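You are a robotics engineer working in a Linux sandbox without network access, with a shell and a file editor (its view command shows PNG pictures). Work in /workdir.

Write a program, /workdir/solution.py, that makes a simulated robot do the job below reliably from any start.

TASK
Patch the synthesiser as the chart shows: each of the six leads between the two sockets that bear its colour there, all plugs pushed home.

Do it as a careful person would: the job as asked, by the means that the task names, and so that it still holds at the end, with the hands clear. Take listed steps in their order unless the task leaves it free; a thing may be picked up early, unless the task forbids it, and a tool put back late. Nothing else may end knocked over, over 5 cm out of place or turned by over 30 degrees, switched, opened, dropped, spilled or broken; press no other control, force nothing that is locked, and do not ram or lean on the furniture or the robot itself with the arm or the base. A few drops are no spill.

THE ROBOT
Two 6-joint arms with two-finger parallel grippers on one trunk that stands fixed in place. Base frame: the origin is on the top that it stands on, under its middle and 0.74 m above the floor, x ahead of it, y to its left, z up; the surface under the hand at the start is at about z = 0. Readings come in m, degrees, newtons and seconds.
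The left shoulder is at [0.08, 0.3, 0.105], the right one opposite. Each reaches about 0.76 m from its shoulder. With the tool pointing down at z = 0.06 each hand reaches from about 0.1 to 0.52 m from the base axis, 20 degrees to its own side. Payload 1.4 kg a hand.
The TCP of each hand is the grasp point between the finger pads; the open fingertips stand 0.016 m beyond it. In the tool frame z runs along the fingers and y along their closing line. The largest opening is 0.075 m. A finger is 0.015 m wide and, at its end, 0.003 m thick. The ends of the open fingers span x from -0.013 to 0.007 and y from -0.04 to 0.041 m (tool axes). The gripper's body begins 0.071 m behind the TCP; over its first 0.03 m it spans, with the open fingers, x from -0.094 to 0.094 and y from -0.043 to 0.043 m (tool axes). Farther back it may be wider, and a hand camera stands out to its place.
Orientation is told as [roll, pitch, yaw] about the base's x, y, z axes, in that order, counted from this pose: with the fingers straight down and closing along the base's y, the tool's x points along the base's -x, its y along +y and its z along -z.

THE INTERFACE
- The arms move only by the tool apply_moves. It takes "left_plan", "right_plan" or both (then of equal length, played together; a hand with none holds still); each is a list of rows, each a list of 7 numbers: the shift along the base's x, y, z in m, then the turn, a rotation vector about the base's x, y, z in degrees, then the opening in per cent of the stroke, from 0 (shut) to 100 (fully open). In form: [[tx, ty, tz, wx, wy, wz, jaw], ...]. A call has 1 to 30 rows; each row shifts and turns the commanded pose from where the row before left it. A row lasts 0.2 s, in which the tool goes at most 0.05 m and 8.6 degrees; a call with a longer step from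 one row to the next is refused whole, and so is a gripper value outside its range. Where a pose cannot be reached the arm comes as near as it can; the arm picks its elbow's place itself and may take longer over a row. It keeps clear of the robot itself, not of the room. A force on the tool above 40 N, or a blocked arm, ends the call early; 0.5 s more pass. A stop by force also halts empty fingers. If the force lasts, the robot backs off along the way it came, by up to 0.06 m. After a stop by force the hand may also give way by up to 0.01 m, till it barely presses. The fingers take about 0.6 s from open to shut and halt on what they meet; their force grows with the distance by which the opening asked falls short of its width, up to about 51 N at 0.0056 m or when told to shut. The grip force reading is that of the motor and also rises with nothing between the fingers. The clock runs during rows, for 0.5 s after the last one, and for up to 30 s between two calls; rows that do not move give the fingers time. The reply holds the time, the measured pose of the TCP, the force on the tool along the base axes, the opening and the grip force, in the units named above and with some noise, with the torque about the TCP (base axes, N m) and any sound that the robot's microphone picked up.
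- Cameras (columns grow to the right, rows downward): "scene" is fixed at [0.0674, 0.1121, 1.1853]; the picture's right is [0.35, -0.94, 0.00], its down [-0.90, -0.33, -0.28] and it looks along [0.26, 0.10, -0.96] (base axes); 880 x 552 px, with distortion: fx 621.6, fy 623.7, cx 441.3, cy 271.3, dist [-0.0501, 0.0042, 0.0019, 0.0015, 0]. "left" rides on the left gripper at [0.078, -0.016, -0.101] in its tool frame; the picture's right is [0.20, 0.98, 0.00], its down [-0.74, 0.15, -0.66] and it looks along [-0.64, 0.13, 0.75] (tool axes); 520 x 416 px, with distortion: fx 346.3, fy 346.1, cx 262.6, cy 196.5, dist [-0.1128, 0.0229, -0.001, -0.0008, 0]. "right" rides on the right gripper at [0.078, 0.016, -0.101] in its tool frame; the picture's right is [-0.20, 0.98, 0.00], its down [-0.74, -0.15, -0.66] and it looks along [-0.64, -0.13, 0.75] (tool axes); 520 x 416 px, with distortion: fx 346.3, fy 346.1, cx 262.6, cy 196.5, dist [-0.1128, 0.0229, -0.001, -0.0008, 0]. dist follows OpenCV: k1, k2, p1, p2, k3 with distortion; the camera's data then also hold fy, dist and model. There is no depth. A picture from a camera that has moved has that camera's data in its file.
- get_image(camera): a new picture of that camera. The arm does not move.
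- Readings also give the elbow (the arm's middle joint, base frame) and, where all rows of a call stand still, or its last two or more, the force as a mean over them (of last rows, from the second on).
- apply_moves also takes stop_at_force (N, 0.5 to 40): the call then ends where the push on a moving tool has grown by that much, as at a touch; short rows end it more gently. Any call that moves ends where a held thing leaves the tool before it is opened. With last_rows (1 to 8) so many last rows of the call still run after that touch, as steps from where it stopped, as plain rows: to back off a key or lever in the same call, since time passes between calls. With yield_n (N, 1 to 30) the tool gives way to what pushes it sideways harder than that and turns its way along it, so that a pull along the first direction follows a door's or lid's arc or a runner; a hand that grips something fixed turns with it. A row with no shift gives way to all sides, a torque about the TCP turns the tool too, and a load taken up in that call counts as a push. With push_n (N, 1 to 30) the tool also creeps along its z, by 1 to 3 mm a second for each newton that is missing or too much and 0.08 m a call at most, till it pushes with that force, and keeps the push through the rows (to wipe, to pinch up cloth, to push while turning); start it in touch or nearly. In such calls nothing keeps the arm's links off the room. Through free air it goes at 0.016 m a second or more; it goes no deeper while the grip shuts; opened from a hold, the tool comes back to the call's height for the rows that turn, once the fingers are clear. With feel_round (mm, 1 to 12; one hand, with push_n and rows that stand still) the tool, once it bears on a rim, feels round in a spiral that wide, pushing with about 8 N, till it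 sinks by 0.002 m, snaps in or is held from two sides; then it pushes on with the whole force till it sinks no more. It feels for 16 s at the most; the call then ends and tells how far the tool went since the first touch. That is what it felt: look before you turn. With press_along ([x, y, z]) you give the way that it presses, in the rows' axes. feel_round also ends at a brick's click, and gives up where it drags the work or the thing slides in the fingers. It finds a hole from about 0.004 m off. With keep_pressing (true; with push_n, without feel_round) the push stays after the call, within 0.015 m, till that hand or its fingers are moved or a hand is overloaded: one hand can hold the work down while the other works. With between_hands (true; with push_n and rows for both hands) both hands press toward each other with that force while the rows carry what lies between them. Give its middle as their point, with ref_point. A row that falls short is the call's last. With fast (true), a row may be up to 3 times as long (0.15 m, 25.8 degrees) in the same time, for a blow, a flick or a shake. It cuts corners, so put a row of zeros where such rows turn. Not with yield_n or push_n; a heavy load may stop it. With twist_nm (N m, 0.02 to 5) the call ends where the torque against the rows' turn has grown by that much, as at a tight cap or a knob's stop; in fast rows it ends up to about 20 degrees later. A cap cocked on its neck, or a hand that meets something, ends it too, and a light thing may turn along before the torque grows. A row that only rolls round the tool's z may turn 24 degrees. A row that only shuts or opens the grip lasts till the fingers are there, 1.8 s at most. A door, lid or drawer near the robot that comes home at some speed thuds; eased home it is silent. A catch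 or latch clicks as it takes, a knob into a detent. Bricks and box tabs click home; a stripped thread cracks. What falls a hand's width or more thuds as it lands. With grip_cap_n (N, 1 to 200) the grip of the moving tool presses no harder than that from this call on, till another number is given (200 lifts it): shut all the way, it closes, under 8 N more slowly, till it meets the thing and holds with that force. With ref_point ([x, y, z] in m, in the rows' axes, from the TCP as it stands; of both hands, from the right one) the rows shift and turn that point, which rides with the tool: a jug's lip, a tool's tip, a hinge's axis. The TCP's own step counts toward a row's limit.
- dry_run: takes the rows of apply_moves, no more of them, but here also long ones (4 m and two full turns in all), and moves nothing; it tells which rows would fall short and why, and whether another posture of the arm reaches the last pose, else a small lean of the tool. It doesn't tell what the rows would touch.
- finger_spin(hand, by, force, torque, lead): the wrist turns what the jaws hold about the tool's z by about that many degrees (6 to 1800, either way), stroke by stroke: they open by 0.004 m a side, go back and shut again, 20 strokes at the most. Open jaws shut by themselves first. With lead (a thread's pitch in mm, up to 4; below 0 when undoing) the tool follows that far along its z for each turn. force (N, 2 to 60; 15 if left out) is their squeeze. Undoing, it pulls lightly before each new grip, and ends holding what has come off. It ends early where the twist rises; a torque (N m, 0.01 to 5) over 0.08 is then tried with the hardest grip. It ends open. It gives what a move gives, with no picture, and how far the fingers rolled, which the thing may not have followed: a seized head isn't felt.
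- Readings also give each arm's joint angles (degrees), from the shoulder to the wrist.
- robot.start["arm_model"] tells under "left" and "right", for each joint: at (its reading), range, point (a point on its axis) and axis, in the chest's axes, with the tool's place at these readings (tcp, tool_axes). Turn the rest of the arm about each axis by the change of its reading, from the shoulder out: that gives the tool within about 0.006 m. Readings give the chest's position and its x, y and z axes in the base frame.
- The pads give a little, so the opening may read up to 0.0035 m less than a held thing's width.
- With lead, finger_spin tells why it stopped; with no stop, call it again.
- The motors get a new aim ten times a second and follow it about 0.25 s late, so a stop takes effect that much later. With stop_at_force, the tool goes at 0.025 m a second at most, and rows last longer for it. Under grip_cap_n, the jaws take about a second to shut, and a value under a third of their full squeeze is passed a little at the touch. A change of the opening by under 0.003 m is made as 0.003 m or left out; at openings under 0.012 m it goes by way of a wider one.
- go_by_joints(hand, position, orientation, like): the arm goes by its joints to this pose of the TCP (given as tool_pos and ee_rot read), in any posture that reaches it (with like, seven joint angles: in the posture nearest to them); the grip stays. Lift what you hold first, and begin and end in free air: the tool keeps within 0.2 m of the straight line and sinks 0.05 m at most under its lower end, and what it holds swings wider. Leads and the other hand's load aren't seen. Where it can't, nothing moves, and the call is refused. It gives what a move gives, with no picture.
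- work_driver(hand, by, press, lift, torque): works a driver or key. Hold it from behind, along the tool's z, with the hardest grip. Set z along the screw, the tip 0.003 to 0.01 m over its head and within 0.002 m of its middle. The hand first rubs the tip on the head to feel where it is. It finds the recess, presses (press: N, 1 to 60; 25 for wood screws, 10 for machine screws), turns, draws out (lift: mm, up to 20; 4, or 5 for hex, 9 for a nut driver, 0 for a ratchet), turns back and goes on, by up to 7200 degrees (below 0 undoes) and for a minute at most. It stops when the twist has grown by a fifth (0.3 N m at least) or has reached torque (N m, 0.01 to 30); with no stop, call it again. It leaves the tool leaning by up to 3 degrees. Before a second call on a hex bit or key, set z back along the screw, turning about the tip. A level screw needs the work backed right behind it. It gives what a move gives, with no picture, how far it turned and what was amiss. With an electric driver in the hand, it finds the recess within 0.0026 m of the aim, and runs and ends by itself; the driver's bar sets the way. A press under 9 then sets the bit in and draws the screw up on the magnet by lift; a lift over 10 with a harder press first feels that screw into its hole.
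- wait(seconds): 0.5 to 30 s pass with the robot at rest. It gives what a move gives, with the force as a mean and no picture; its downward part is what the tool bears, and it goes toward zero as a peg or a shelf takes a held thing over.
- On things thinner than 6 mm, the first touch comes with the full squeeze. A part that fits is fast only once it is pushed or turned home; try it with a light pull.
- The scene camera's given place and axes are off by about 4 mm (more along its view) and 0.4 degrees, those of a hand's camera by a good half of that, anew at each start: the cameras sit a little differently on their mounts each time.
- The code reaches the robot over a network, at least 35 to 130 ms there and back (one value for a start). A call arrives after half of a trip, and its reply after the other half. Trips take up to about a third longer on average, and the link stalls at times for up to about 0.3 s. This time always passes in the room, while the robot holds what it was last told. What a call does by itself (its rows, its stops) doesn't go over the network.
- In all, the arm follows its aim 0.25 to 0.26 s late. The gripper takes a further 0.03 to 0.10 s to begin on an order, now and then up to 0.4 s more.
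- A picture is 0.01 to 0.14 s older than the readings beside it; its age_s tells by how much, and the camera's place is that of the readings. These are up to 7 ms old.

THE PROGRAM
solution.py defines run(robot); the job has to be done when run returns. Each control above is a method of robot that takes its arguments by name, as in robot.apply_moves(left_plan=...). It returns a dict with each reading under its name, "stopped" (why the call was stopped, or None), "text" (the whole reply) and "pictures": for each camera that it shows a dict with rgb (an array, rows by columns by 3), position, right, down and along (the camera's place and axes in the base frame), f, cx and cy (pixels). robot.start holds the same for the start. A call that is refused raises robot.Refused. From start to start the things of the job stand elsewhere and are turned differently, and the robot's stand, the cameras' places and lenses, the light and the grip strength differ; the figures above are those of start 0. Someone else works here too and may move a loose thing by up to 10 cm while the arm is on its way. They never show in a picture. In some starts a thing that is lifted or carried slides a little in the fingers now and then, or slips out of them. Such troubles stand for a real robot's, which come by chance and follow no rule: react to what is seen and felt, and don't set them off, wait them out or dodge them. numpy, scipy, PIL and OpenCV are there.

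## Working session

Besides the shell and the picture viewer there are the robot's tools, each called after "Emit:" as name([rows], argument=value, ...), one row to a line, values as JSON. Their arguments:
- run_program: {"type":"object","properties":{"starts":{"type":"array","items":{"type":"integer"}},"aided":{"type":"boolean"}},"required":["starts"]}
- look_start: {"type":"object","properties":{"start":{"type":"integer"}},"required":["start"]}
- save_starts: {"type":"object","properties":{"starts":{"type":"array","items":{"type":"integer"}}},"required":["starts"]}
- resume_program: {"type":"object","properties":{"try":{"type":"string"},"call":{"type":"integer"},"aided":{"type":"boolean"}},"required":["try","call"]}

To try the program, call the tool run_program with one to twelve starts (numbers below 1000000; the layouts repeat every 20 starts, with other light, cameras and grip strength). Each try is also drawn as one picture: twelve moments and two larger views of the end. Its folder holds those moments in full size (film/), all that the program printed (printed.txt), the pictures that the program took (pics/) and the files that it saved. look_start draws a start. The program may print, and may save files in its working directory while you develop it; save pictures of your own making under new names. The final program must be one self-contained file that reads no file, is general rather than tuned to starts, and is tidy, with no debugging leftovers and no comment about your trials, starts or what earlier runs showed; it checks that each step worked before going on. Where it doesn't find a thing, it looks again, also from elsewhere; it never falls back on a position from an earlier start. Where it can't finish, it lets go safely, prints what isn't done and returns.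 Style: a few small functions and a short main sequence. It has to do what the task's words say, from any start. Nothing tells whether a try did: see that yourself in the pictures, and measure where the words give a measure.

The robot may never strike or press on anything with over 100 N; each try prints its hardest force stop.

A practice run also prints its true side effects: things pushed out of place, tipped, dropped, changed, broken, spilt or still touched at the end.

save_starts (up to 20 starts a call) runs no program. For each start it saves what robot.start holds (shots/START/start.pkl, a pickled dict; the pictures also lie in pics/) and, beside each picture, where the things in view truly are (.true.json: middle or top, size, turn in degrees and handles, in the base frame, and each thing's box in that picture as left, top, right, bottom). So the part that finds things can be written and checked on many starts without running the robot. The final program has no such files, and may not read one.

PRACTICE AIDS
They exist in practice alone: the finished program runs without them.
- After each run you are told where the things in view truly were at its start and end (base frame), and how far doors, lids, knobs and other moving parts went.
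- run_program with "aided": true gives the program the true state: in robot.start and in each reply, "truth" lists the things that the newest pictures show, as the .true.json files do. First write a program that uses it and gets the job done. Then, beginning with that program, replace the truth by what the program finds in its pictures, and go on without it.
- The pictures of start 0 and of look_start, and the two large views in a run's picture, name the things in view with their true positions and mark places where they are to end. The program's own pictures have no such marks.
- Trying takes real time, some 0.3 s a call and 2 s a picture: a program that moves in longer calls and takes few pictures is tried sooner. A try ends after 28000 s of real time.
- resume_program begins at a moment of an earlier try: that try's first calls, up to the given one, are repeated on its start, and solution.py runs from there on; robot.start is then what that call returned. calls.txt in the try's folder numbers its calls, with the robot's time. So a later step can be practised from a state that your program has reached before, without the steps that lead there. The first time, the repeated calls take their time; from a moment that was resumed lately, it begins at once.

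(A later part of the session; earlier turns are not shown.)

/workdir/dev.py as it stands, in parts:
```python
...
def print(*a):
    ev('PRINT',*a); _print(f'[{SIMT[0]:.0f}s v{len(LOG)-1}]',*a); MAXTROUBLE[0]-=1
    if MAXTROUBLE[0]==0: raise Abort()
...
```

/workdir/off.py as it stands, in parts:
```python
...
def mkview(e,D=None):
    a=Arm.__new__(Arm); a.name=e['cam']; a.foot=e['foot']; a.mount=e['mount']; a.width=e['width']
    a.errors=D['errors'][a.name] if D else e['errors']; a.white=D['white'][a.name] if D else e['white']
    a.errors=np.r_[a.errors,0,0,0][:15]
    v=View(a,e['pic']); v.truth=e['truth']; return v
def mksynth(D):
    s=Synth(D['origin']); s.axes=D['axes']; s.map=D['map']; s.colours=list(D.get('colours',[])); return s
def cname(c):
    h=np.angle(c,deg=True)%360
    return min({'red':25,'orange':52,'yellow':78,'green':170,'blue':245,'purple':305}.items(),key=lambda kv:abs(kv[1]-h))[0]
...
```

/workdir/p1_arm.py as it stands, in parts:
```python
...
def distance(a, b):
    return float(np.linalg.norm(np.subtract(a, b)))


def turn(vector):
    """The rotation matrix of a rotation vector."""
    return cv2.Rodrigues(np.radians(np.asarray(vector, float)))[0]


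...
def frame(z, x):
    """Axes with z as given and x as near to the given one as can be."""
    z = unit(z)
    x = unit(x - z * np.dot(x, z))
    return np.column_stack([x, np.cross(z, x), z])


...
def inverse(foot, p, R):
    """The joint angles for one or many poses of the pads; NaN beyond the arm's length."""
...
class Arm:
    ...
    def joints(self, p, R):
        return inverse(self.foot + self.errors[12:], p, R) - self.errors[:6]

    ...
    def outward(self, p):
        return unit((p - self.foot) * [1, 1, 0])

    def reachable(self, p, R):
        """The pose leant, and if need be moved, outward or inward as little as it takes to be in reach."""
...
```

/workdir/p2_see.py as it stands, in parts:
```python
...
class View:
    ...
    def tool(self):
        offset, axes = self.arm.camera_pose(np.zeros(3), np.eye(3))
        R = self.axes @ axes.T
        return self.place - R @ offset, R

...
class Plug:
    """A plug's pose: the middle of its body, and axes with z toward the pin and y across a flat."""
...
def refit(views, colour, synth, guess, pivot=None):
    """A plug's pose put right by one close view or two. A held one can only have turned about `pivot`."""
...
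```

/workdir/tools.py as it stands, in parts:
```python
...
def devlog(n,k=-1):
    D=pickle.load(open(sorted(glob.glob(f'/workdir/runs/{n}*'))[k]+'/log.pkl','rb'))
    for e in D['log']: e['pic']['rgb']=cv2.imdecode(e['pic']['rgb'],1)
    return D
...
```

View /workdir/tmp/s.png

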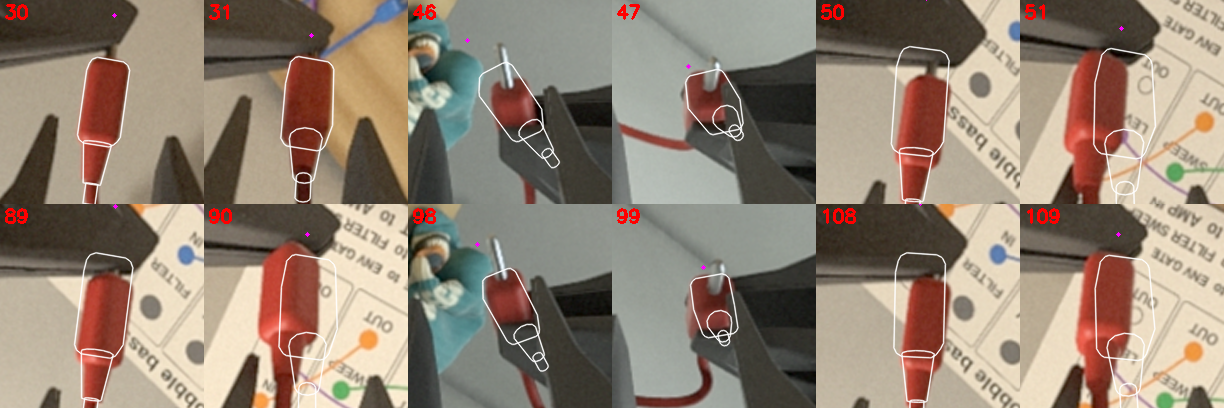

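```bash
cd /workdir; cat > e20.py <<'E'
import sys
from off import *
for run in sys.argv[1:]:
  D=T.devlog(run); s=mksynth(D); print(run,[D['errors'][a][:6].round(1) for a in ('left','right')])
  for i,e in enumerate(D['log']):
    if 'plug' not in e or e['pivot'] is None or e['cam']!='left': continue
    v=mkview(e); v.open=cv2.imdecode(e['open'],0)/255.0; m,ax=e['plug']
    tr=[t for t in e['truth'] if t['name']==cname(e['colour'])+' plug']
    if not tr: continue
    c=np.array(min(tr,key=lambda t:distance(t['centre'],m))['centre'])-ax[:,2]*0.001
    p,ma=refit([v],e['colour'],s,Plug(c,ax[:,2],ax[:,1]),e['pivot'])
    q=inverse(e['foot'],*v.read); R=v.tool()[1]
    print(i,((p.middle-c)@v.axes*1000)[:2].round(1),f'{ma:.2f}',q.round().astype(int),'g',(-R[2]).round(2),np.round(e['force']).astype(int))
E
python3 e20.py 038_start0 038_start7 | sed 's/  */ /g'
```

```text
038_start0 [array([ 0.2, 0.1, -0.2, 4.4, 0.6, -0.4]), array([-0.6, 1.3, -0.9, 5.6, 1.3, 0.2])]
30 [-2. 5.9] 0.94 [-71 -4 32 -5 45 -71] g [0.59 0.74 0.32] [-1 -4 2]
31 [-2. 6.6] 0.92 [-49 0 17 15 -5 -63] g [0.32 0.75 0.59] [-6 4 -3]
50 [ 4.1 -0.1] 0.92 [ 49 -45 37 62 -74 27] g [0.83 0.5 0.25] [-2 2 4]
51 [ -2.2 -13.5] 0.57 [ 22 -19 11 77 -49 27] g [0.57 0.51 0.64] [-2 -1 -7]
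89 [4.3 1.4] 0.92 [ 49 -46 40 61 -73 28] g [0.83 0.5 0.25] [0 2 2]
90 [ -0.1 -11.4] 0.62 [ 19 -20 13 74 -45 25] g [0.56 0.48 0.68] [-3 -2 -6]
108 [3.8 0.4] 0.92 [ 49 -47 40 61 -73 27] g [0.84 0.48 0.25] [-1 3 3]
109 [ -1.6 -11.7] 0.70 [ 21 -19 13 76 -47 27] g [0.55 0.5 0.66] [-3 -2 -5]
038_start7 [array([0. , 0.2, 0.1, 1.9, 0.6, 1.2]), array([-0.3, 1. , -0.1, 1.7, 0.4, -2.6])]
21 [0.7 2.6] 0.93 [-66 -5 31 -1 36 -61] g [0.68 0.64 0.36] [-1 2 -1]
22 [0.2 4.9] 0.88 [-47 4 9 24 -9 -56] g [0.38 0.68 0.63] [-7 6 -5]
33 [0.5 1.7] 0.93 [ -7 -29 32 30 -40 -39] g [0.42 0.79 0.45] [0 1 1]
34 [-0. 3.] 0.91 [ -7 10 -8 75 -54 -7] g [0.09 0.81 0.58] [-4 0 0]
44 [0.1 2.2] 0.88 [ 36 -34 38 82 -65 35] g [0.56 0.7 0.43] [ 2 -5 -2]
51 [-0.6 2.4] 0.89 [-78 -8 35 2 50 -78] g [0.59 0.74 0.32] [-2 0 2]
52 [-0.9 4.5] 0.85 [-55 -6 21 20 1 -68] g [0.34 0.71 0.62] [-5 4 -2]
59 [-2.8 1.5] 0.90 [-30 -28 19 60 -24 -83] g [-0.22 0.63 0.74] [0 2 1]
60 [-2. 2.3] 0.90 [-32 -29 27 46 -25 -59] g [0.12 0.75 0.65] [0 0 1]
73 [0.6 2.7] 0.80 [ -8 -29 32 30 -39 -40] g [0.42 0.79 0.45] [-2 0 0]
74 [-0.9 2.9] 0.59 [ -7 9 -5 72 -56 -9] g [0.11 0.82 0.56] [-6 -1 -5]
85 [0.3 3. ] 0.95 [-66 -5 31 -1 36 -61] g [0.68 0.64 0.36] [-2 3 0]
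86 [0.1 5.1] 0.87 [-49 7 2 31 -5 -55] g [0.39 0.62 0.68] [-6 6 -6]
99 [-0. 2.3] 0.94 [-30 -18 24 25 -24 -52] g [0.37 0.78 0.51] [-3 4 -1]
100 [0.6 4.9] 0.91 [-23 18 -17 65 -50 -27] g [0.02 0.8 0.6 ] [-9 1 -6]
108 [0.3 3.1] 0.91 [-61 -11 33 -6 22 -56] g [0.65 0.71 0.28] [-4 5 -3]
109 [0.5 6.3] 0.91 [-45 7 -5 34 -16 -48] g [0.41 0.68 0.61] [ 2 -4 4]
```

```bash
cd /workdir; sed -n '378,386p' runs/038_start7/calls.txt | cut -c1-220; python3 - <<'E'
from off import *
D=T.devlog('038_start7')
for i in (91,92,93):
    e=D['log'][i]; v=mkview(e); print(i,e['call'],e['tag'],e['cam'],v.tool()[0],v.tool()[1][:,2].round(2),inverse(e['foot'],*v.read).round())
print(D['origin'])
E
ls runs/038_start7/film; python3 - <<'E'
import sys; sys.path.insert(0,'/workdir')
from off import *
D=T.devlog('038_start3'); a=mkview(D['log'][133]).arm
for p in ([0.262,-0.206,0.303],):
    p=np.array(p); R=frame(-Z,-a.outward(p))@turn(-Y*16); P=a.reachable(p+Z*0.077,R); print(P[0],a.joints(*P).round())
E
```

```text
378 732.2 s apply_moves
379 732.4 s get_image
380 739.0 s apply_moves
381 739.2 s get_image
382 744.9 s apply_moves
383 751.6 s apply_moves
384 752.9 s apply_moves
385 759.7 s apply_moves
386 760.6 s apply_moves
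91 379 look_at<find right [ 0.3254 -0.165   0.2125] [ 0.11  0.46 -0.88] [  3. -10.  10.  78.  27.  99.]
92 381 look_at<measure right [ 0.2487 -0.1422  0.132 ] [ 0.14 -0.24 -0.96] [ 47.   4.   6.  82. -16.  36.]
93 388 look_at<find right [ 0.3104 -0.1863  0.212 ] [ 0.15  0.45 -0.88] [ -1. -15.  14.  79.  27. 100.]
[0.3498 0.0937 0.061 ]
00_0s.png
01_44s.png
02_76s.png
03_117s.png
04_176s.png
05_220s.png
06_314s.png
07_397s.png
08_567s.png
09_783s.png
10_873s.png
11_1017s.png
[ 0.262 -0.206  0.38 ] [-70.  30. -62.  53.   1.   2.]
```

```bash
cd /workdir && ls && wc -l p1_arm.py p2_see.py p3_plan.py p4_job.py dev.py && cat p1_arm.py
```

```text
base.py
build.sh
c1.py
c2.py
c3.py
c4.py
c5.py
c6.py
c7.py
c8.py
c9.py
cal1.py
cal2.py
cal3.py
cal4.py
col1.py
dev.py
e10.py
e2.py
e20.py
e3.py
e4.py
e5.py
e6.py
e7.py
e8.py
e9.py
h1.py
h2.py
h3.py
h4.py
h5.py
kin.py
lim.py
mk.sh
off.py
old
old2
only.py
p1_arm.py
p2_see.py
p3_plan.py
p4_job.py
pan.py
pics
runs
sh.py
shots
solution.py
start0
sum.py
sy.py
t1.py
t10.py
t11.py
t12.py
t2.py
t20.py
t21.py
t3.py
t4.py
t5.py
t6.py
t7.py
t8.py
t9.py
tmp
tools.py
v.py
v2.py
vis0.py
x1.py
x2.py
x3.py
x4.py
x5.py
x6.py
x7.py
y1.py
y2.py
y3.py
  239 p1_arm.py
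  516 p2_see.py
  163 p3_plan.py
  370 p4_job.py
  118 dev.py
 1406 total
"""Patch the synthesiser as its chart shows.

The hand cameras find the socket grid, which also serves to calibrate both arms, and read the
chart. The left hand takes each plug, stands it upright in its fingers against a wall of the
synthesiser and pushes it home. The right hand fetches plugs that lie out of the left one's reach.
Lengths are in metres and angles in degrees; a pose is a position and a rotation matrix.
"""
import itertools

import cv2
import numpy as np
from scipy.optimize import least_squares
from scipy.spatial.transform import Rotation

X, Y, Z = np.eye(3)

# The arm. Its joints: base, shoulder, elbow, wrist pitch, wrist swing, wrist roll.
UPPER_ARM, FOREARM, WRIST = 0.264, np.array([0.245, 0, 0.06]), 0.074
PADS = 0.012 * Z                                  # the point that holds a plug, seen from the TCP
HAND = np.array([0.044, 0, 0.1663]) + PADS
TOOL_AHEAD = np.array([[0, 0, 1.0], [0, 1, 0], [-1, 0, 0]])
TOOL_DOWN = np.diag([-1.0, 1, -1])
LOWEST = np.array([-130, -60, -70, -88, -88, -118.0])
HIGHEST = np.array([130, 110, 51, 88, 88, 118.0])
STROKE = 0.075
# Outlines in tool axes, from the pads: a finger as (x, thickness, z), then body and camera.
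FINGER = np.array([[[-0.004, 0.003, 0.004], [0.007, 0.003, 0.004]],
                   [[-0.026, 0.009, -0.026], [0.010, 0.009, -0.026]],
                   [[-0.045, 0.024, -0.060], [0.013, 0.024, -0.060]],
                   [[-0.045, 0.026, -0.085], [0.016, 0.026, -0.085]]])
BODY = np.array([[x, y, z] for x in (-0.094, -0.045, 0.02) for y in (-0.043, 0, 0.043)
                 for z in (-0.068, -0.12)]
                + [[x, y, z] for x, z in ((0.09, -0.105), (0.1, -0.14)) for y in (-0.04, 0, 0.04)])


class Trouble(Exception):
    """A step did not work out."""


def unit(v):
    return np.asarray(v, float) / np.linalg.norm(v)


def distance(a, b):
    return float(np.linalg.norm(np.subtract(a, b)))


def turn(vector):
    """The rotation matrix of a rotation vector."""
    return cv2.Rodrigues(np.radians(np.asarray(vector, float)))[0]


def turn_vector(R):
    return np.degrees(cv2.Rodrigues(R)[0].ravel())


def frame(z, x):
    """Axes with z as given and x as near to the given one as can be."""
    z = unit(z)
    x = unit(x - z * np.dot(x, z))
    return np.column_stack([x, np.cross(z, x), z])


def heading(degrees, dip=0.0):
    a, d = np.radians(degrees), np.radians(dip)
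    return np.array([np.cos(a) * np.cos(d), np.sin(a) * np.cos(d), -np.sin(d)])


def bearing(v):
    return np.degrees(np.arctan2(v[1], v[0]))


def forward(foot, q):
    """The pose of the pads at these joint angles."""
    base = turn(q[0] * Z)
    upper, fore, wrist = (base @ turn(a * Y) for a in np.cumsum(q[1:4]))
    R = wrist @ turn(q[4] * Z) @ turn(q[5] * X) @ TOOL_AHEAD
    links = 0.02 * base[:, 0] + UPPER_ARM * upper[:, 2] + fore @ FOREARM + WRIST * wrist[:, 0]
    return foot + links + R @ HAND, R


def inverse(foot, p, R):
    """The joint angles for one or many poses of the pads; NaN beyond the arm's length."""
    x, y, z = np.moveaxis(p - R @ HAND - foot, -1, 0)
    base, (mx, my, mz) = np.arctan2(y, x), (R @ TOOL_AHEAD.T).T.swapaxes(0, 1)
    ahead, aside = np.cos(base) * mx + np.sin(base) * my, np.cos(base) * my - np.sin(base) * mx
    pitch = np.arctan2(-mz[0], ahead[0])
    pitch = pitch + 2 * np.pi * (pitch < -2)
    u, v = np.hypot(x, y) - 0.02 - WRIST * np.cos(pitch), z + WRIST * np.sin(pitch)
    d, a, b = np.hypot(u, v), UPPER_ARM, np.linalg.norm(FOREARM)
    with np.errstate(invalid="ignore"):
        shoulder = np.arctan2(u, v) - np.arccos((a * a + d * d - b * b) / (2 * a * d))
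        elbow = np.arccos((d * d - a * a - b * b) / (2 * a * b)) - np.arctan2(FOREARM[0], FOREARM[2])
        return np.degrees([base, shoulder, elbow, pitch - shoulder - elbow,
                           np.arcsin(aside[0]), np.arctan2(-aside[2], aside[1])]).T


def finger_points(width):
    """Corner points of both fingers at this opening: finger, station, corner, xyz."""
    inner = FINGER * [1, 0, 1]
    one = np.concatenate([inner, FINGER], axis=1) + Y * width / 2
    return np.array([one, one * [1, -1, 1]])


class Arm:
    """One arm with its camera. Poses are true ones: the readings put right by `errors`."""

    def __init__(self, robot, name, room):
        self.robot, self.name, self.room = robot, name, room
        start = robot.start
        base_joint = start["arm_model"][name]["point"][0]
        self.foot = np.add(start["chest position"], np.multiply(base_joint, [1, 1, 0]))
        self.errors = np.zeros(15)       # of the joints' zeros, the camera's turn and place, and the foot's place
        self.white = np.ones(3)          # the colour of the panel in this camera
        self.opening = STROKE
        self.note(start)
        self.first = self.aim = p, R = self.read
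        camera = start["pictures"][name]
        self.mount = R.T @ (camera["position"] - p), R.T @ camera_axes(camera)

    def note(self, reply):
        roll, pitch, yaw = reply[self.name + "_ee_rot"]
        R = turn(yaw * Z) @ turn(pitch * Y) @ turn(roll * X) @ TOOL_DOWN
        self.read = reply[self.name + "_tool_pos"] + R @ PADS, R
        self.width, self.force = reply[self.name + "_grip_width"], reply[self.name + "_ft_force"]

    def pose_at(self, q):
        return forward(self.foot + self.errors[12:], q + self.errors[:6])

    def joints(self, p, R):
        return inverse(self.foot + self.errors[12:], p, R) - self.errors[:6]

    def true_pose(self, read=None):
        return self.pose_at(inverse(self.foot, *(read or self.read)))

    def camera_pose(self, p, R):
        return p + R @ (self.mount[0] + self.errors[9:12]), R @ turn(self.errors[6:9]) @ self.mount[1]

    def slack(self, p, R):
        """How far the nearest joint is from its limit at this pose."""
        q = self.joints(p, R)
        return np.nan_to_num(np.minimum(q - LOWEST, HIGHEST - q).min(-1), nan=-90)

    def outward(self, p):
        return unit((p - self.foot) * [1, 1, 0])

    def reachable(self, p, R):
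        """The pose leant, and if need be moved, outward or inward as little as it takes to be in reach."""
        out = self.outward(p)
        for shift, lean in itertools.product((0, 0.03, -0.03, 0.06, -0.06, 0.1), sorted(range(-40, 80, 2), key=abs)):
            pose = p + out * shift, turn(lean * np.cross(out, Z)) @ R
            if self.slack(*pose) > 2:
                return pose
        raise Trouble(f"the {self.name} hand cannot reach {np.round(p, 3)}")

    def follow(self, poses, step=0.04, **options):
        """Go through these poses, in rows of at most `step`; gives the replies' text."""
        rows = []
        for pose in poses:
            if self.slack(*pose) < 0:
                raise Trouble(f"the {self.name} hand cannot reach {np.round(pose[0], 3)}")
        for pose in poses:
            (p0, R0), (p1, R1) = self.aim, forward(self.foot, self.joints(*pose))
            shift, twist = p1 - R1 @ PADS - p0 + R0 @ PADS, turn_vector(R1 @ R0.T)
            count = 1 + int(max(np.linalg.norm(shift) / step, np.linalg.norm(twist) / 8))
            rows += [np.r_[shift, twist] / count] * count
            self.aim = p1, R1
        return "".join(self.send(rows[i:i + 30], **options) for i in range(0, len(rows), 30))

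    def send(self, rows, **options):
        plan = [[*map(float, row), 100 * self.opening / STROKE] for row in rows]
        reply = self.robot.apply_moves(**{self.name + "_plan": plan}, **options)
        self.note(reply)
        if reply["stopped"] or "out of reach" in reply["text"]:
            self.aim = self.read
            raise Trouble(f"the {self.name} arm stopped short: {reply['stopped']}")
        return reply["text"]

    def grip(self, opening, squeeze=200):
        self.opening = opening
        self.send([np.zeros(6)], grip_cap_n=squeeze)

    def shift(self, by, step=0.02):
        """Move the aim by this much, whatever the hand touches."""
        p, R = self.true_pose(self.aim)
        return self.follow([(p + by, R)], step)

    def lift(self, by):
        """Stop pressing and rise this far from where the hand is."""
        self.follow([(self.true_pose()[0] + Z * by, self.true_pose(self.aim)[1])], 0.02)

    def go(self, p, R, step=0.02):
        """Go from free air straight to a nearby pose, making up for the arm's sag."""
        self.aim = self.read
        self.follow([(p, R)], step)

    def way(self, p, R, height):
        """Poses that lead up, across and down to the given pose. The pads cross at `height` or more."""
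        def aloft(p, R):
            return p + Z * max(0, height - p[2], self.room.intrusion(p + BODY @ R.T).max())

        p0, R0 = self.true_pose()
        q0, q1 = self.joints(p0, R0), self.joints(*self.reachable(p, R))
        top0, top1 = aloft(p0, R0), aloft(p, R)
        radii = [distance(a[:2], self.foot[:2]) for a in (p0, p)]
        bearings = [bearing(a - self.foot) for a in (p0, p)]
        poses = [(p0 + (top0 - p0) * k, R0) for k in (0.25, 0.5, 1) if top0[2] > p0[2] + 0.002]
        count = 1 + int(max(distance(top0, top1) / 0.035, np.abs(q1 - q0).max() / 7))
        for k in np.linspace(0, 1, count + 1)[1:]:
            radius, angle, z = (np.interp(k, (0, 1), pair) for pair in (radii, bearings, (top0[2], top1[2])))
            axes = self.pose_at(q0 + (q1 - q0) * k)[1]
            poses.append((aloft(np.r_[(self.foot + radius * heading(angle))[:2], z], axes), axes))
        poses += [(top1 + (p - top1) * k, R) for k in (0.5, 0.75, 1) if top1[2] > p[2]]
        return [self.reachable(*pose) for pose in poses]

    def travel(self, p, R, height=0.16):
        self.aim = self.read
        self.follow(self.way(p, R, height))

    def view_pose(self, eye, target, camera_side=None):
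        """The pose that puts the camera near `eye` with `target` in sight beyond the fingers."""
        sight = unit([0, -0.22, 1])

        def misfit(q):
            place, axes = self.camera_pose(*self.pose_at(q))
            return np.r_[(place - eye) * 4, (axes @ sight - unit(target - place)) * 5,
                         (q[5] - (camera_side or 0)) * (0.02 if camera_side else 0.002)]

        guess = [np.clip(bearing(eye - self.foot), -90, 90), 0, 0, 50, 0, camera_side or 0]
        return self.pose_at(least_squares(misfit, guess, bounds=(LOWEST + 7, HIGHEST - 7), max_nfev=30).x)

    def look(self):
        return View(self, self.robot.get_image(camera=self.name)["pictures"][self.name])


def camera_axes(camera):
    left, _, right = np.linalg.svd(np.column_stack([camera["right"], camera["down"], camera["along"]]))
    return left @ right
```

```bash
cd /workdir && cat p2_see.py
```

```text
# The synthesiser, in its own axes: from the middle of the socket grid, x away from the robot.
COLUMNS, ROWS, COLUMN_PITCH, ROW_PITCH = 6, 3, 0.046, 0.036
SOCKETS = list(itertools.product(range(COLUMNS), range(ROWS)))
PANEL_Z, BOARD_Z, LOOPS_Z = 0.061, 0.009, 0.21           # plugged leads stand in loops up to that height
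CASE = np.array([[-0.066, -0.15], [0.105, 0.15]])
BOARD = np.array([[-0.16, -0.375], [0.14, 0.375]])
KNOB_X, KNOB_TOP = 0.083, 0.014
MAP_CORNER, MAP_SIZE, MAP_PIXEL = np.array([-0.064, -0.136, 0]), (264, 544), 0.0005
# The chart behind it shows the panel a little enlarged.
CHART_FOOT, CHART_UP, CHART_MIDDLE, CHART_SCALE = np.array([0.19, 0, -PANEL_Z]), heading(0, -60), 0.148, 1.25
WOOD_HUE = 50
# A plug, from the middle of its body: rings of (place along it, half of a flat, corner radius).
PIN_TIP, BODY_HALF, PLUG_HALF = 0.026, 0.012, 0.006
PLUG_PARTS = [[(end * place, 0.0035, radius) for end in (1, -1)
               for place, radius in ((0.012, 0.0005), (0.0112, 0.0018), (0.0098, 0.0025))],
              [(-0.012, 0, 0.0042), (-0.024, 0, 0.0026)],
              [(-0.024, 0, 0.0018), (-0.030, 0, 0.0018)]]


def blur(image, sigma):
    return cv2.GaussianBlur(image, (0, 0), sigma)


def ramp(x):
    return np.clip(0.5 + 0.5 * x, 0, 1)


def peaks(score, least, spacing):
    """Rows and columns of the local maxima."""
    return np.argwhere((score > least) & (score == cv2.dilate(score, np.ones((spacing, spacing)))))


def refined(score, row, column):
    """The place (column, row) of a maximum to a fraction of a pixel."""
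    lines = score[row, column - 1:column + 2], score[row - 1:row + 2, column]
    return [at + (a - c) / (2 * (a - 2 * b + c) - 1e-9) for at, (a, b, c) in zip((column, row), lines)]


def crisp(rgb):
    """The picture with its grain smoothed and its blurred edges made steps again."""
    smooth, window = blur(rgb, 0.8), np.ones((5, 5))
    low, high = cv2.erode(smooth, window), cv2.dilate(smooth, window)
    share = ((smooth - low).sum(2) / ((high - low).sum(2) + 1e-3))[..., None]
    edge = (high - low).min(2, keepdims=True) > 20
    return np.where(edge, np.where(share < 0.5, low, high), smooth)


def tint(rgb):
    """Hue and saturation of white-balanced colours as complex numbers; shade leaves them alike."""
    r, g, b = np.moveaxis(rgb, -1, 0)
    return (r - g + 1j * (r + g - 2 * b) / 3 ** 0.5) / (r + g + b + 3)


def hue_gap(a, b):
    return np.abs(np.angle(a * np.conj(b), deg=True))


class View:
    """An undistorted picture of a hand camera and where it was taken from."""

    def __init__(self, arm, camera):
        self.arm = arm
        self.K = np.array([[camera["f"], 0, camera["cx"]], [0, camera["fy"], camera["cy"]], [0, 0, 1]])
        self.size = camera["rgb"].shape[1::-1]
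        maps = cv2.initUndistortRectifyMap(self.K, np.array(camera["dist"]), None, self.K, self.size, cv2.CV_32FC1)
        self.rgb = cv2.remap(camera["rgb"], *maps, cv2.INTER_CUBIC).astype(np.float32)
        R = camera_axes(camera) @ arm.mount[1].T
        self.read = camera["position"] - R @ arm.mount[0], R
        self.place, self.axes = arm.camera_pose(*arm.true_pose(self.read))
        self.open = np.ones(self.size[::-1], np.float32)          # 1 where no gripper hides the room
        self.open[int(0.77 * self.size[1]):] = 0
        self.hide_fingers(*self.tool(), arm.width)
        self.masks, self.tints = {}, None

    def tool(self):
        offset, axes = self.arm.camera_pose(np.zeros(3), np.eye(3))
        R = self.axes @ axes.T
        return self.place - R @ offset, R

    def pixels(self, points):
        seen = (points - self.place) @ self.axes @ self.K.T
        return seen[..., :2] / np.maximum(seen[..., 2:], 1e-3)

    def at_height(self, pixel, z):
        ray = self.axes @ np.linalg.solve(self.K, np.r_[pixel, 1])
        return self.place + ray * (z - self.place[2]) / min(ray[2], -1e-3)

    def scale(self, point):
        """Pixels per metre at this point."""
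        return self.K[0, 0] / max((point - self.place) @ self.axes[:, 2], 1e-3)

    def hide_fingers(self, p, R, width):
        for finger in finger_points(width):
            for station in range(len(finger) - 1):
                corners = self.pixels(p + finger[station:station + 2].reshape(-1, 3) @ R.T)
                outline = cv2.convexHull(np.clip(corners, -5000, 5000).astype(np.int32))
                cv2.fillConvexPoly(self.open, outline, 0)
                cv2.polylines(self.open, [outline], True, 0, 6)

    def shows(self, points):
        pixels = np.clip(self.pixels(points), 0, np.subtract(self.size, 1)).astype(int)
        inside = ((pixels > 8) & (pixels < np.subtract(self.size, 8))).all(-1)
        return inside & (self.open[pixels[..., 1], pixels[..., 0]] > 0)

    def flat(self, image, corner, across, down, size):
        """`image` as it lies on a plane; `across` and `down` are the steps of one pixel there."""
        H = self.K @ self.axes.T @ np.column_stack([across, down, corner - self.place])
        return cv2.warpPerspective(image, H, size, flags=cv2.INTER_LINEAR | cv2.WARP_INVERSE_MAP)

    def colour(self, colour):
        """How surely each pixel has this lead's colour, from 0 to 1."""
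        if self.tints is None:
            self.tints = tint(crisp(self.rgb) / self.arm.white.astype(np.float32))
        if colour not in self.masks:
            tints = self.tints
            woody = hue_gap(colour, np.exp(1j * np.radians(WOOD_HUE))) < 40
            least, hues = (0.7, 12) if woody else (0.5, 24)
            mask = ramp((abs(tints) / abs(colour) - least) / 0.15) * ramp((hues - hue_gap(tints, colour)) / 3)
            self.masks[colour] = blur((mask * (self.rgb.max(2) > 5)).astype(np.float32), 0.6)
        return self.masks[colour]


def socket_place(column, row):
    return np.array([((ROWS - 1) / 2 - row) * ROW_PITCH, ((COLUMNS - 1) / 2 - column) * COLUMN_PITCH, 0])


def socket_marks(view, around):
    """Points at panel height where the picture shows a dark hole in a ring."""
    radius = np.hypot(*np.mgrid[-15:16, -15:16]) * MAP_PIXEL
    pattern = -0.9 / (1 + np.exp((radius - 0.0026) / 0.0003)) - 0.45 * np.exp(-((radius - 0.0055) / 0.0006) ** 2)
    corner, size = around - [0.17, 0.3, 0], (680, 1200)
    grey = view.flat(view.rgb.mean(2), corner, X * MAP_PIXEL, Y * MAP_PIXEL, size)
    score = cv2.matchTemplate(grey, pattern.astype(np.float32), cv2.TM_CCOEFF_NORMED)
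    marks = [corner + np.r_[np.add(refined(score, row, column), 15), 0] * MAP_PIXEL
             for row, column in peaks(score[1:-1, 1:-1], 0.6, 15) + 1
             if grey[row:row + 31, column:column + 31].std() > 4]
    return np.array([mark for mark in marks if view.shows(mark)]).reshape(-1, 3)


def lattice(marks):
    """The largest set of marks that are neighbours as sockets are: {mark's index: (column, row)}."""
    best, pitch = {}, np.array([ROW_PITCH, COLUMN_PITCH])
    for seed in range(len(marks)):
        cells, queue = {seed: (0, 0)}, [seed]
        for i in queue:
            for across, down in ((1, 0), (-1, 0), (0, 1), (0, -1)):
                misses = np.linalg.norm((marks - marks[i])[:, :2] / pitch + [down, across], axis=1)
                j, cell = misses.argmin(), (cells[i][0] + across, cells[i][1] + down)
                if misses[j] < 0.3 and j not in cells and cell not in cells.values():
                    cells[j] = cell
                    queue.append(j)
        best = max(best, cells, key=len)
    return best


def sight_grid(view, origin, whole):
    """The camera's pose in the synthesiser's axes from the socket grid, or None."""
    marks = socket_marks(view, origin)
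    found = lattice(marks)
    if len(found) < 8:
        return None
    cells = np.array(list(found.values()))
    cells -= cells.min(0)
    spare = np.array([COLUMNS, ROWS]) - 1 - cells.max(0)
    if spare.min() < 0 or spare[1] > 1 or whole and spare.any():
        return None
    points, pixels = np.array([socket_place(*cell) for cell in cells]), view.pixels(marks[list(found)])
    guess = cv2.Rodrigues(view.axes.T)[0], (view.axes.T @ (origin - view.place)).reshape(3, 1)
    _, spin, offset = cv2.solvePnP(points, pixels, view.K, None, *guess, True)
    if np.std(cv2.projectPoints(points, spin, offset, view.K, None)[0][:, 0] - pixels) > 0.25:
        return None
    axes = cv2.Rodrigues(spin)[0].T
    place = -axes @ offset.ravel()

    def doubt(shift):
        """Sockets that would be in sight but were not found, and the way from the arm's own belief."""
        unfound = np.array([socket_place(*cell) - shift for cell in SOCKETS]) - place
        return (view.shows(unfound @ axes @ view.axes.T + view.place).sum()
                + (distance(origin + place + shift, view.place) / 0.02) ** 2)

    shifts = [socket_place(*cell) - socket_place(0, 0) for cell in np.ndindex(*spare + 1)]
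    return place + min(shifts, key=doubt), axes


class Synth:
    """Where the synthesiser stands, how its panel looks and which plugs are in it."""

    def __init__(self, origin):
        self.origin, self.axes = origin, np.eye(3)
        self.sightings = []              # (view, the camera's pose in the synthesiser's axes)
        self.colours = []
        self.plugged = {}                # socket: colour

    def point(self, local):
        return self.origin + local @ self.axes.T

    def local(self, points):
        return (points - self.origin) @ self.axes

    def socket(self, socket):
        return self.point(socket_place(*socket))

    def outside(self, points, box):
        """How far points lie outside a rectangle on the table; below zero inside it."""
        xy = self.local(points)[..., :2]
        return np.maximum(box[0] - xy, xy - box[1]).max(-1)

    def ground(self, points):
        """The height of what lies under these points."""
        return np.where(self.outside(points, CASE) < 0, PANEL_Z, BOARD_Z * (self.outside(points, BOARD) < 0))

    def intrusion(self, points):
        """How far these points of a moving hand would have to rise to be well off the ground and the loops."""
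        heights = [self.ground(points) + 0.08]
        for socket in self.plugged:
            aside = np.linalg.norm((points - self.socket(socket))[..., :2], axis=-1)
            heights.append(np.interp(aside, (0.1, 0.17), (LOOPS_Z, 0.08)))
        return np.maximum(0, np.max(heights, axis=0) - points[..., 2])

    def calibrate(self, arms):
        """Fit the synthesiser's pose and the arms' errors to all sightings of the grid."""
        usual = np.tile([1, 0.7, 0.7, 3, 1.5, 4, 0.2, 0.2, 0.2, 0.0015, 0.0015, 0.002, 0.03, 0.03, 0.01], len(arms))
        usual, ahead = np.r_[1, 1, 0.3, 1, 30, usual], 0.135 * Z

        def adopt(x):
            x = x * usual
            self.origin, self.axes = np.r_[x[:2], PANEL_Z], turn(x[2:5])
            for arm, errors in zip(arms, x[5:].reshape(len(arms), -1)):
                arm.errors = errors

        def misfit(x):
            adopt(x)
            misses = [x] + [(arm.true_pose(arm.first)[0] - arm.first[0]) / 0.005 for arm in arms]
            for view, (place, axes) in self.sightings:
                p, R = view.arm.camera_pose(*view.arm.true_pose(view.read))
                misses += [(self.point(place + axes @ ahead) - p - R @ ahead) / 0.0007,
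                           turn_vector(self.axes @ axes @ R.T) / 0.2]
            return np.concatenate(misses)

        start = np.concatenate([self.origin[:2], turn_vector(self.axes)] + [arm.errors for arm in arms])
        adopt(least_squares(misfit, start / usual, loss="soft_l1", f_scale=3, max_nfev=8).x)
        for view, (place, axes) in self.sightings:
            view.place, view.axes = self.point(place), self.axes @ axes

    def on_panel(self, view, image):
        return view.flat(image, self.point(MAP_CORNER), *self.axes.T[:2] * MAP_PIXEL, MAP_SIZE)

    def print_on_panel(self, view):
        """The panel's lettering from above, free of light and shade, and where it is in sight."""
        grey = self.on_panel(view, view.rgb.mean(2))
        paper = blur(cv2.dilate(grey, np.ones((15, 15))), 5)
        return grey / (paper + 1), cv2.erode(self.on_panel(view, view.open), np.ones((5, 5))) > 0.99

    def learn_panel(self, arms):
        """Make a map of the empty panel and take each camera's white from it."""
        prints = [self.print_on_panel(view) for view, _ in self.sightings]
        weights = [seen * view.scale(self.origin) ** 4 for (_, seen), (view, _) in zip(prints, self.sightings)]
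        total = sum(weights) + 1
        self.map = ((sum(w * image for w, (image, _) in zip(weights, prints)) + 1) / total).astype(np.float32)
        for arm in arms:
            white = np.median(np.concatenate([self.on_panel(view, view.rgb)[seen] for (_, seen), (view, _)
                                              in zip(prints, self.sightings) if view.arm is arm]), axis=0)
            arm.white = white / white.mean()

    def locate(self, view):
        """Put the view's pose right by the lettering between the cables; False if too little shows."""
        image, seen = self.print_on_panel(view)
        for colour in self.colours:
            seen &= self.on_panel(view, view.colour(colour)) < 0.3
        half, reach, points, matches = 14, 12, [], []
        for row, column in itertools.product(*(range(half, n - half, half) for n in image.shape)):
            patch = np.s_[row - half:row + half + 1, column - half:column + half + 1]
            top, left = max(row - half - reach, 0), max(column - half - reach, 0)
            if not seen[patch].all() or image[patch].std() < 0.07:
                continue
            region = self.map[top:row + half + reach + 1, left:column + half + reach + 1]
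            score = cv2.matchTemplate(region, image[patch], cv2.TM_CCOEFF_NORMED)
            i, j = np.unravel_index(score.argmax(), score.shape)
            if score[i, j] > 0.75 and 0 < i < score.shape[0] - 1 and 0 < j < score.shape[1] - 1:
                points.append([*np.add(refined(score, i, j), [left + half, top + half]), 0])
                matches.append([column, row, 0])
        if len(points) < 8:
            return False
        points, matches = (self.point(MAP_CORNER + np.array(a) * MAP_PIXEL) for a in (points, matches))
        pixels, place, axes = view.pixels(matches), view.place, view.axes

        def misfit(x):
            view.place, view.axes = place + x[:3] * 0.002, turn(x[3:] * 0.4) @ axes
            return np.r_[x, (view.pixels(points) - pixels).ravel() / 0.5]

        rough = least_squares(misfit, np.zeros(6), loss="soft_l1").x
        misses = misfit(least_squares(misfit, rough, loss="cauchy").x)[6:].reshape(-1, 2)
        if (np.linalg.norm(misses, axis=1) < 2).sum() >= max(8, len(points) / 2):
            return True
        view.place, view.axes = place, axes
        return False


def chart_tints(view, synth):
    """{socket: its tint on the chart}, for the sockets that this view shows clearly."""
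    pixel, size = 0.001, (560, 320)
    across, down = -synth.axes[:, 1] * pixel, -synth.axes @ CHART_UP * pixel
    corner = synth.point(CHART_FOOT + CHART_UP * CHART_MIDDLE) - across * size[0] / 2 - down * size[1] / 2
    image = blur(view.flat(view.rgb, corner, across, down, size), 1.5) / view.arm.white
    seen = cv2.erode(view.flat(view.open, corner, across, down, size), np.ones((7, 7))) > 0.99
    tints, grey = tint(image), image.mean(2)
    strong = blur(np.minimum(abs(tints), 0.3) * seen, 2)
    dark = seen * (0.7 - blur(grey, 3) / (cv2.morphologyEx(grey, cv2.MORPH_CLOSE, np.ones((31, 31))) + 1))
    grid = np.array([socket_place(*socket) for socket in SOCKETS])
    knobs = grid[::ROWS] * Y + KNOB_X * X
    layouts = np.array(list(itertools.product(np.arange(0.9, 1.11, 0.02), np.arange(-0.06, 0.07, 0.02),
                                              range(-100, 101, 2), range(-30, 31, 2))))

    def spots(points, layouts):
        """Rows and columns of the panel's points on a chart so scaled, turned and shifted."""
        scale, skew, right, lower = layouts.T[..., None]
        at = -(points[:, 1] + 1j * points[:, 0]) * CHART_SCALE / pixel * (scale + 1j * skew) + right + 1j * lower
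        return (at.imag + size[1] / 2).astype(int), (at.real + size[0] / 2).astype(int)

    best = layouts[(strong[spots(grid, layouts)].sum(1) + dark[spots(knobs, layouts)].sum(1)).argmax()]
    at, discs = spots(grid, best), dark[spots(knobs, best)]
    if discs.min() < -0.1 or (discs > 0).sum() < 4 or discs[0] <= 0 >= discs[-1] or (strong[at] > 0.15).sum() < 7:
        return {}
    return {socket: complex(value) for socket, value, clear in zip(SOCKETS, tints[at], seen[at]) if clear}


def pair_up(tints):
    """{colour: its two sockets}, or None unless the tints tell six leads."""
    marked, leads = {socket: value for socket, value in tints.items() if abs(value) > 0.15}, {}
    for value in marked.values():
        alike = [other for other in marked if hue_gap(marked[other], value) < 9]
        if len(alike) != 2:
            return None
        leads[(marked[alike[0]] + marked[alike[1]]) / 2] = alike
    return leads if len(leads) == 6 else None


def ring(place, half, radius):
    angles = np.radians(np.arange(15, 360, 30))
    circle = np.column_stack([np.cos(angles), np.sin(angles)])
    return np.column_stack([np.sign(circle) * half + circle * radius, np.full(len(angles), place)])


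PLUG_SHAPE = [np.concatenate([ring(*r) for r in part]) for part in PLUG_PARTS]


class Plug:
    """A plug's pose: the middle of its body, and axes with z toward the pin and y across a flat."""

    def __init__(self, middle, axis, flat=None):
        flat = np.cross(Z, axis) if flat is None else flat
        self.middle, self.axes = np.asarray(middle, float), frame(axis, np.cross(flat, axis))
        self.axis = self.axes[:, 2]
        self.tip = self.middle + PIN_TIP * self.axis

    def moved(self, shift, swing=0.0, dip=0.0):
        return Plug(self.middle + shift, heading(bearing(self.axis) + swing, dip - np.degrees(np.arcsin(self.axis[2]))))

    def carried(self, p, R):
        """This plug, given in tool axes, with the tool at this pose."""
        return Plug(p + R @ self.middle, R @ self.axis, R @ self.axes[:, 1])

    def shifted(self, by):
        return Plug(self.middle + by, self.axis, self.axes[:, 1])

    def angle(self):
        """The angle from the fingers to this plug, given in tool axes; above 0 toward the camera."""
        return np.degrees(np.arctan2(self.axis[0], self.axis[2]))

    def parts(self):
        return [self.middle + part @ self.axes.T for part in PLUG_SHAPE]

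    def depth(self, view, pixels):
        """How many pixels deep these pixels lie inside the plug's outline."""
        depths = []
        for part in self.parts():
            hull = cv2.convexHull(view.pixels(part).astype(np.float32))[:, 0]
            edges = np.roll(hull, -1, axis=0) - hull
            inward = edges[:, ::-1] * [-1, 1] / (np.linalg.norm(edges, axis=1, keepdims=True) + 1e-9)
            depths.append((inward @ pixels.T - (inward * hull).sum(1, keepdims=True)).min(0))
        return np.max(depths, axis=0)


class Patch:
    """The pixels of one view round a plug, to hold its outline against."""

    def __init__(self, view, colour, colours, middle, size=0.036, held=False):
        self.view, self.scale = view, view.scale(middle)
        centre, radius = view.pixels(middle), size * self.scale
        stride = 1 + int(radius / 60)
        low = np.clip(centre - radius, 0, view.size).astype(int)
        high = np.clip(centre + radius, 0, view.size).astype(int)
        rows, columns = np.mgrid[low[1]:high[1]:stride, low[0]:high[0]:stride].reshape(2, -1)
        mine = view.colour(colour)[rows, columns]
        others = sum(view.colour(other)[rows, columns] for other in colours if other != colour)
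        use = (mine > 0.5) | ((view.open[rows, columns] > 0) | held) & (others < 0.5)
        self.pixels, self.mine = np.column_stack([columns, rows])[use].astype(float), mine[use]
        self.full_area = 0.28 * (radius / stride) ** 2

    def misfit(self, plug, softness=1.5):
        return (ramp(plug.depth(self.view, self.pixels) / softness) - self.mine) / self.full_area ** 0.5

    def match(self, plug):
        """1 where the colour fills the outline and ends there, 0 or less where it doesn't."""
        depth = plug.depth(self.view, self.pixels)
        inside, border = depth > 0.5, (depth < -1) & (depth > -1 - 0.003 * self.scale)
        if inside.sum() < 0.2 * self.full_area or not border.any():
            return 0.0
        return self.mine[inside].mean() - self.mine[border].mean()


def fit_plug(patches, plug_at, count, beliefs=lambda plug: []):
    """The plug, out of those that `plug_at` gives for `count` numbers near 0, that fits best."""
    def misfit(x, softness):
        plug = plug_at(x)
        return np.concatenate([x * 0.005, beliefs(plug)] + [patch.misfit(plug, softness) for patch in patches])

    x = np.zeros(count)
    for softness in (4, 1.5):
        x = least_squares(lambda y: misfit(y - 10, softness), x + 10, diff_step=0.01, max_nfev=10, ftol=1e-4).x - 10
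    return plug_at(x)


def fit_loose_plug(views, colour, synth, guess):
    """A lying plug's pose from one or more views, and how well the worst of them bears it out."""
    patches = [Patch(view, colour, synth.colours, guess.middle) for view in views]

    def rests(plug):
        above = min(plug.tip[2] - 0.002, *np.concatenate(plug.parts())[:, 2]) - synth.ground(plug.middle)
        return [above * (3 if len(views) > 1 else 50),
                plug.axis[2] * (1 if plug.axis[2] > 0 else 0.02 if len(views) > 1 else 0.2)]

    starts = [Plug(guess.middle, heading(bearing(guess.axis), dip)) for dip in (3, 30)[:len(views)]]
    fits = [fit_plug(patches, lambda x: start.moved(x[:3] * 0.002, 5 * x[3], 5 * x[4]), 5, rests) for start in starts]
    plug = min(fits, key=lambda fit: sum(np.square(patch.misfit(fit)).sum() for patch in patches))
    return plug, min(patch.match(plug) for patch in patches)


def refit(views, colour, synth, guess, pivot=None):
    """A plug's pose put right by one close view or two. A held one can only have turned about `pivot`."""
    patches = [Patch(view, colour, synth.colours, guess.middle, 0.034) for view in views]
    shifts = frame(guess.middle - views[0].place, views[0].axes[:, 0]) * 0.002
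    turns = 5 * np.column_stack([Z, unit(np.cross(Z, guess.axis))] if pivot is None else [pivot, 0 * Z])

    def varied(x):
        R = turn(turns @ x[3:])
        return Plug(guess.middle + shifts @ x[:3], R @ guess.axis, R @ guess.axes[:, 1])

    if len(views) == 1:
        free, steps = [0, 1, 3], (range(-6, 7, 2), range(-6, 7, 2), [0], range(-6, 7, 3), [0])
    else:
        free, steps = [0, 1, 2, 3, 4], ([0], [0], range(-8, 9), [0], [0])
    start = min(map(np.array, itertools.product(*steps)),
                key=lambda x: np.square(patches[-1].misfit(varied(x), 4)).sum() + 0.001 * x @ x)
    plug = fit_plug(patches, lambda x: varied(start + x @ np.eye(5)[free]), len(free))
    return plug, max(patch.match(plug) for patch in patches)


def loose_plugs(view, colour, synth):
    """The plugs of this colour that lie in sight and are in no socket."""
    mask = (view.colour(colour) > 0.5).astype(np.uint8)
    thickness = blur(cv2.distanceTransform(mask, cv2.DIST_L2, cv2.DIST_MASK_PRECISE), 1.5)
    standing = [view.pixels(synth.socket(s) + Z * h) for s, c in synth.plugged.items() if c == colour
                for h in (0.005, 0.015, 0.025)]
    found = []
    for row, column in sorted(peaks(thickness, 1.2, 7), key=lambda at: -thickness[tuple(at)])[:25]:
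        pixel = np.array([column, row], float)
        for level in (PANEL_Z, BOARD_Z, 0):
            middle = view.at_height(pixel, level + PLUG_HALF)
            if synth.ground(middle) >= level:
                break
        size = view.scale(middle) * PLUG_HALF
        behind = synth.local(middle) - CHART_FOOT
        if (not 0.45 < thickness[row, column] / size < 1.5 or distance(middle, view.place) > 0.65
                or behind[0] > 0 and abs(behind[1]) < 0.24
                or any(distance(pixel, spot) < 1.3 * size for spot in standing)
                or any(distance(middle, plug.middle) < 0.012 for plug in found)):
            continue
        patch = Patch(view, colour, synth.colours, middle)
        guesses = sorted((Plug(middle, heading(angle)) for angle in range(0, 360, 20)),
                         key=lambda plug: np.square(patch.misfit(plug)).sum())
        if patch.match(guesses[0]) < 0.3:
            continue
        turned = next(guess for guess in guesses if guess.axis @ guesses[0].axis < -0.7)
        plug, match = min((fit_loose_plug([view], colour, synth, guess) for guess in (guesses[0], turned)),
                          key=lambda fit: np.square(patch.misfit(fit[0])).sum())
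        if match > 0.6 and all(distance(plug.middle, other.middle) > 0.009 for other in found):
            found.append(plug)
    return found


def in_fingers(grip, width):
    """The plug in tool axes when it is gripped so; a wide opening means that the pads are on its edges."""
    angle, place = grip
    axis = turn(Y * angle) @ Z
    return Plug(-axis * place, axis, turn(axis * 45 * (width > 0.013)) @ Y)


def held_plug(view, colour, synth, guess, on_panel=False):
    """The plug in the fingers, in tool axes, by its front edge. It shows its distance only `on_panel`."""
    p, R = view.tool()
    start = guess.carried(p, R)
    across = frame(start.middle - view.place, view.axes[:, 0])[:, :2]
    patch = Patch(view, colour, synth.colours, p - 0.014 * across[:, 1], 0.014, held=True)

    def plug_at(x):
        shift = across @ x * 0.002
        if on_panel:
            tip, eye = synth.local(start.tip + shift)[2], synth.local(view.place)[2]
            shift += (start.tip + shift - view.place) * tip / (eye - tip)
        return start.shifted(shift)

    first = min(np.outer(range(-5, 6), (0, 1)), key=lambda x: np.square(patch.misfit(plug_at(x), 4)).sum())
    plug = fit_plug([patch], lambda x: plug_at(first + x), 2)
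    return guess.shifted((plug.middle - start.middle) @ R), patch.match(plug)
```

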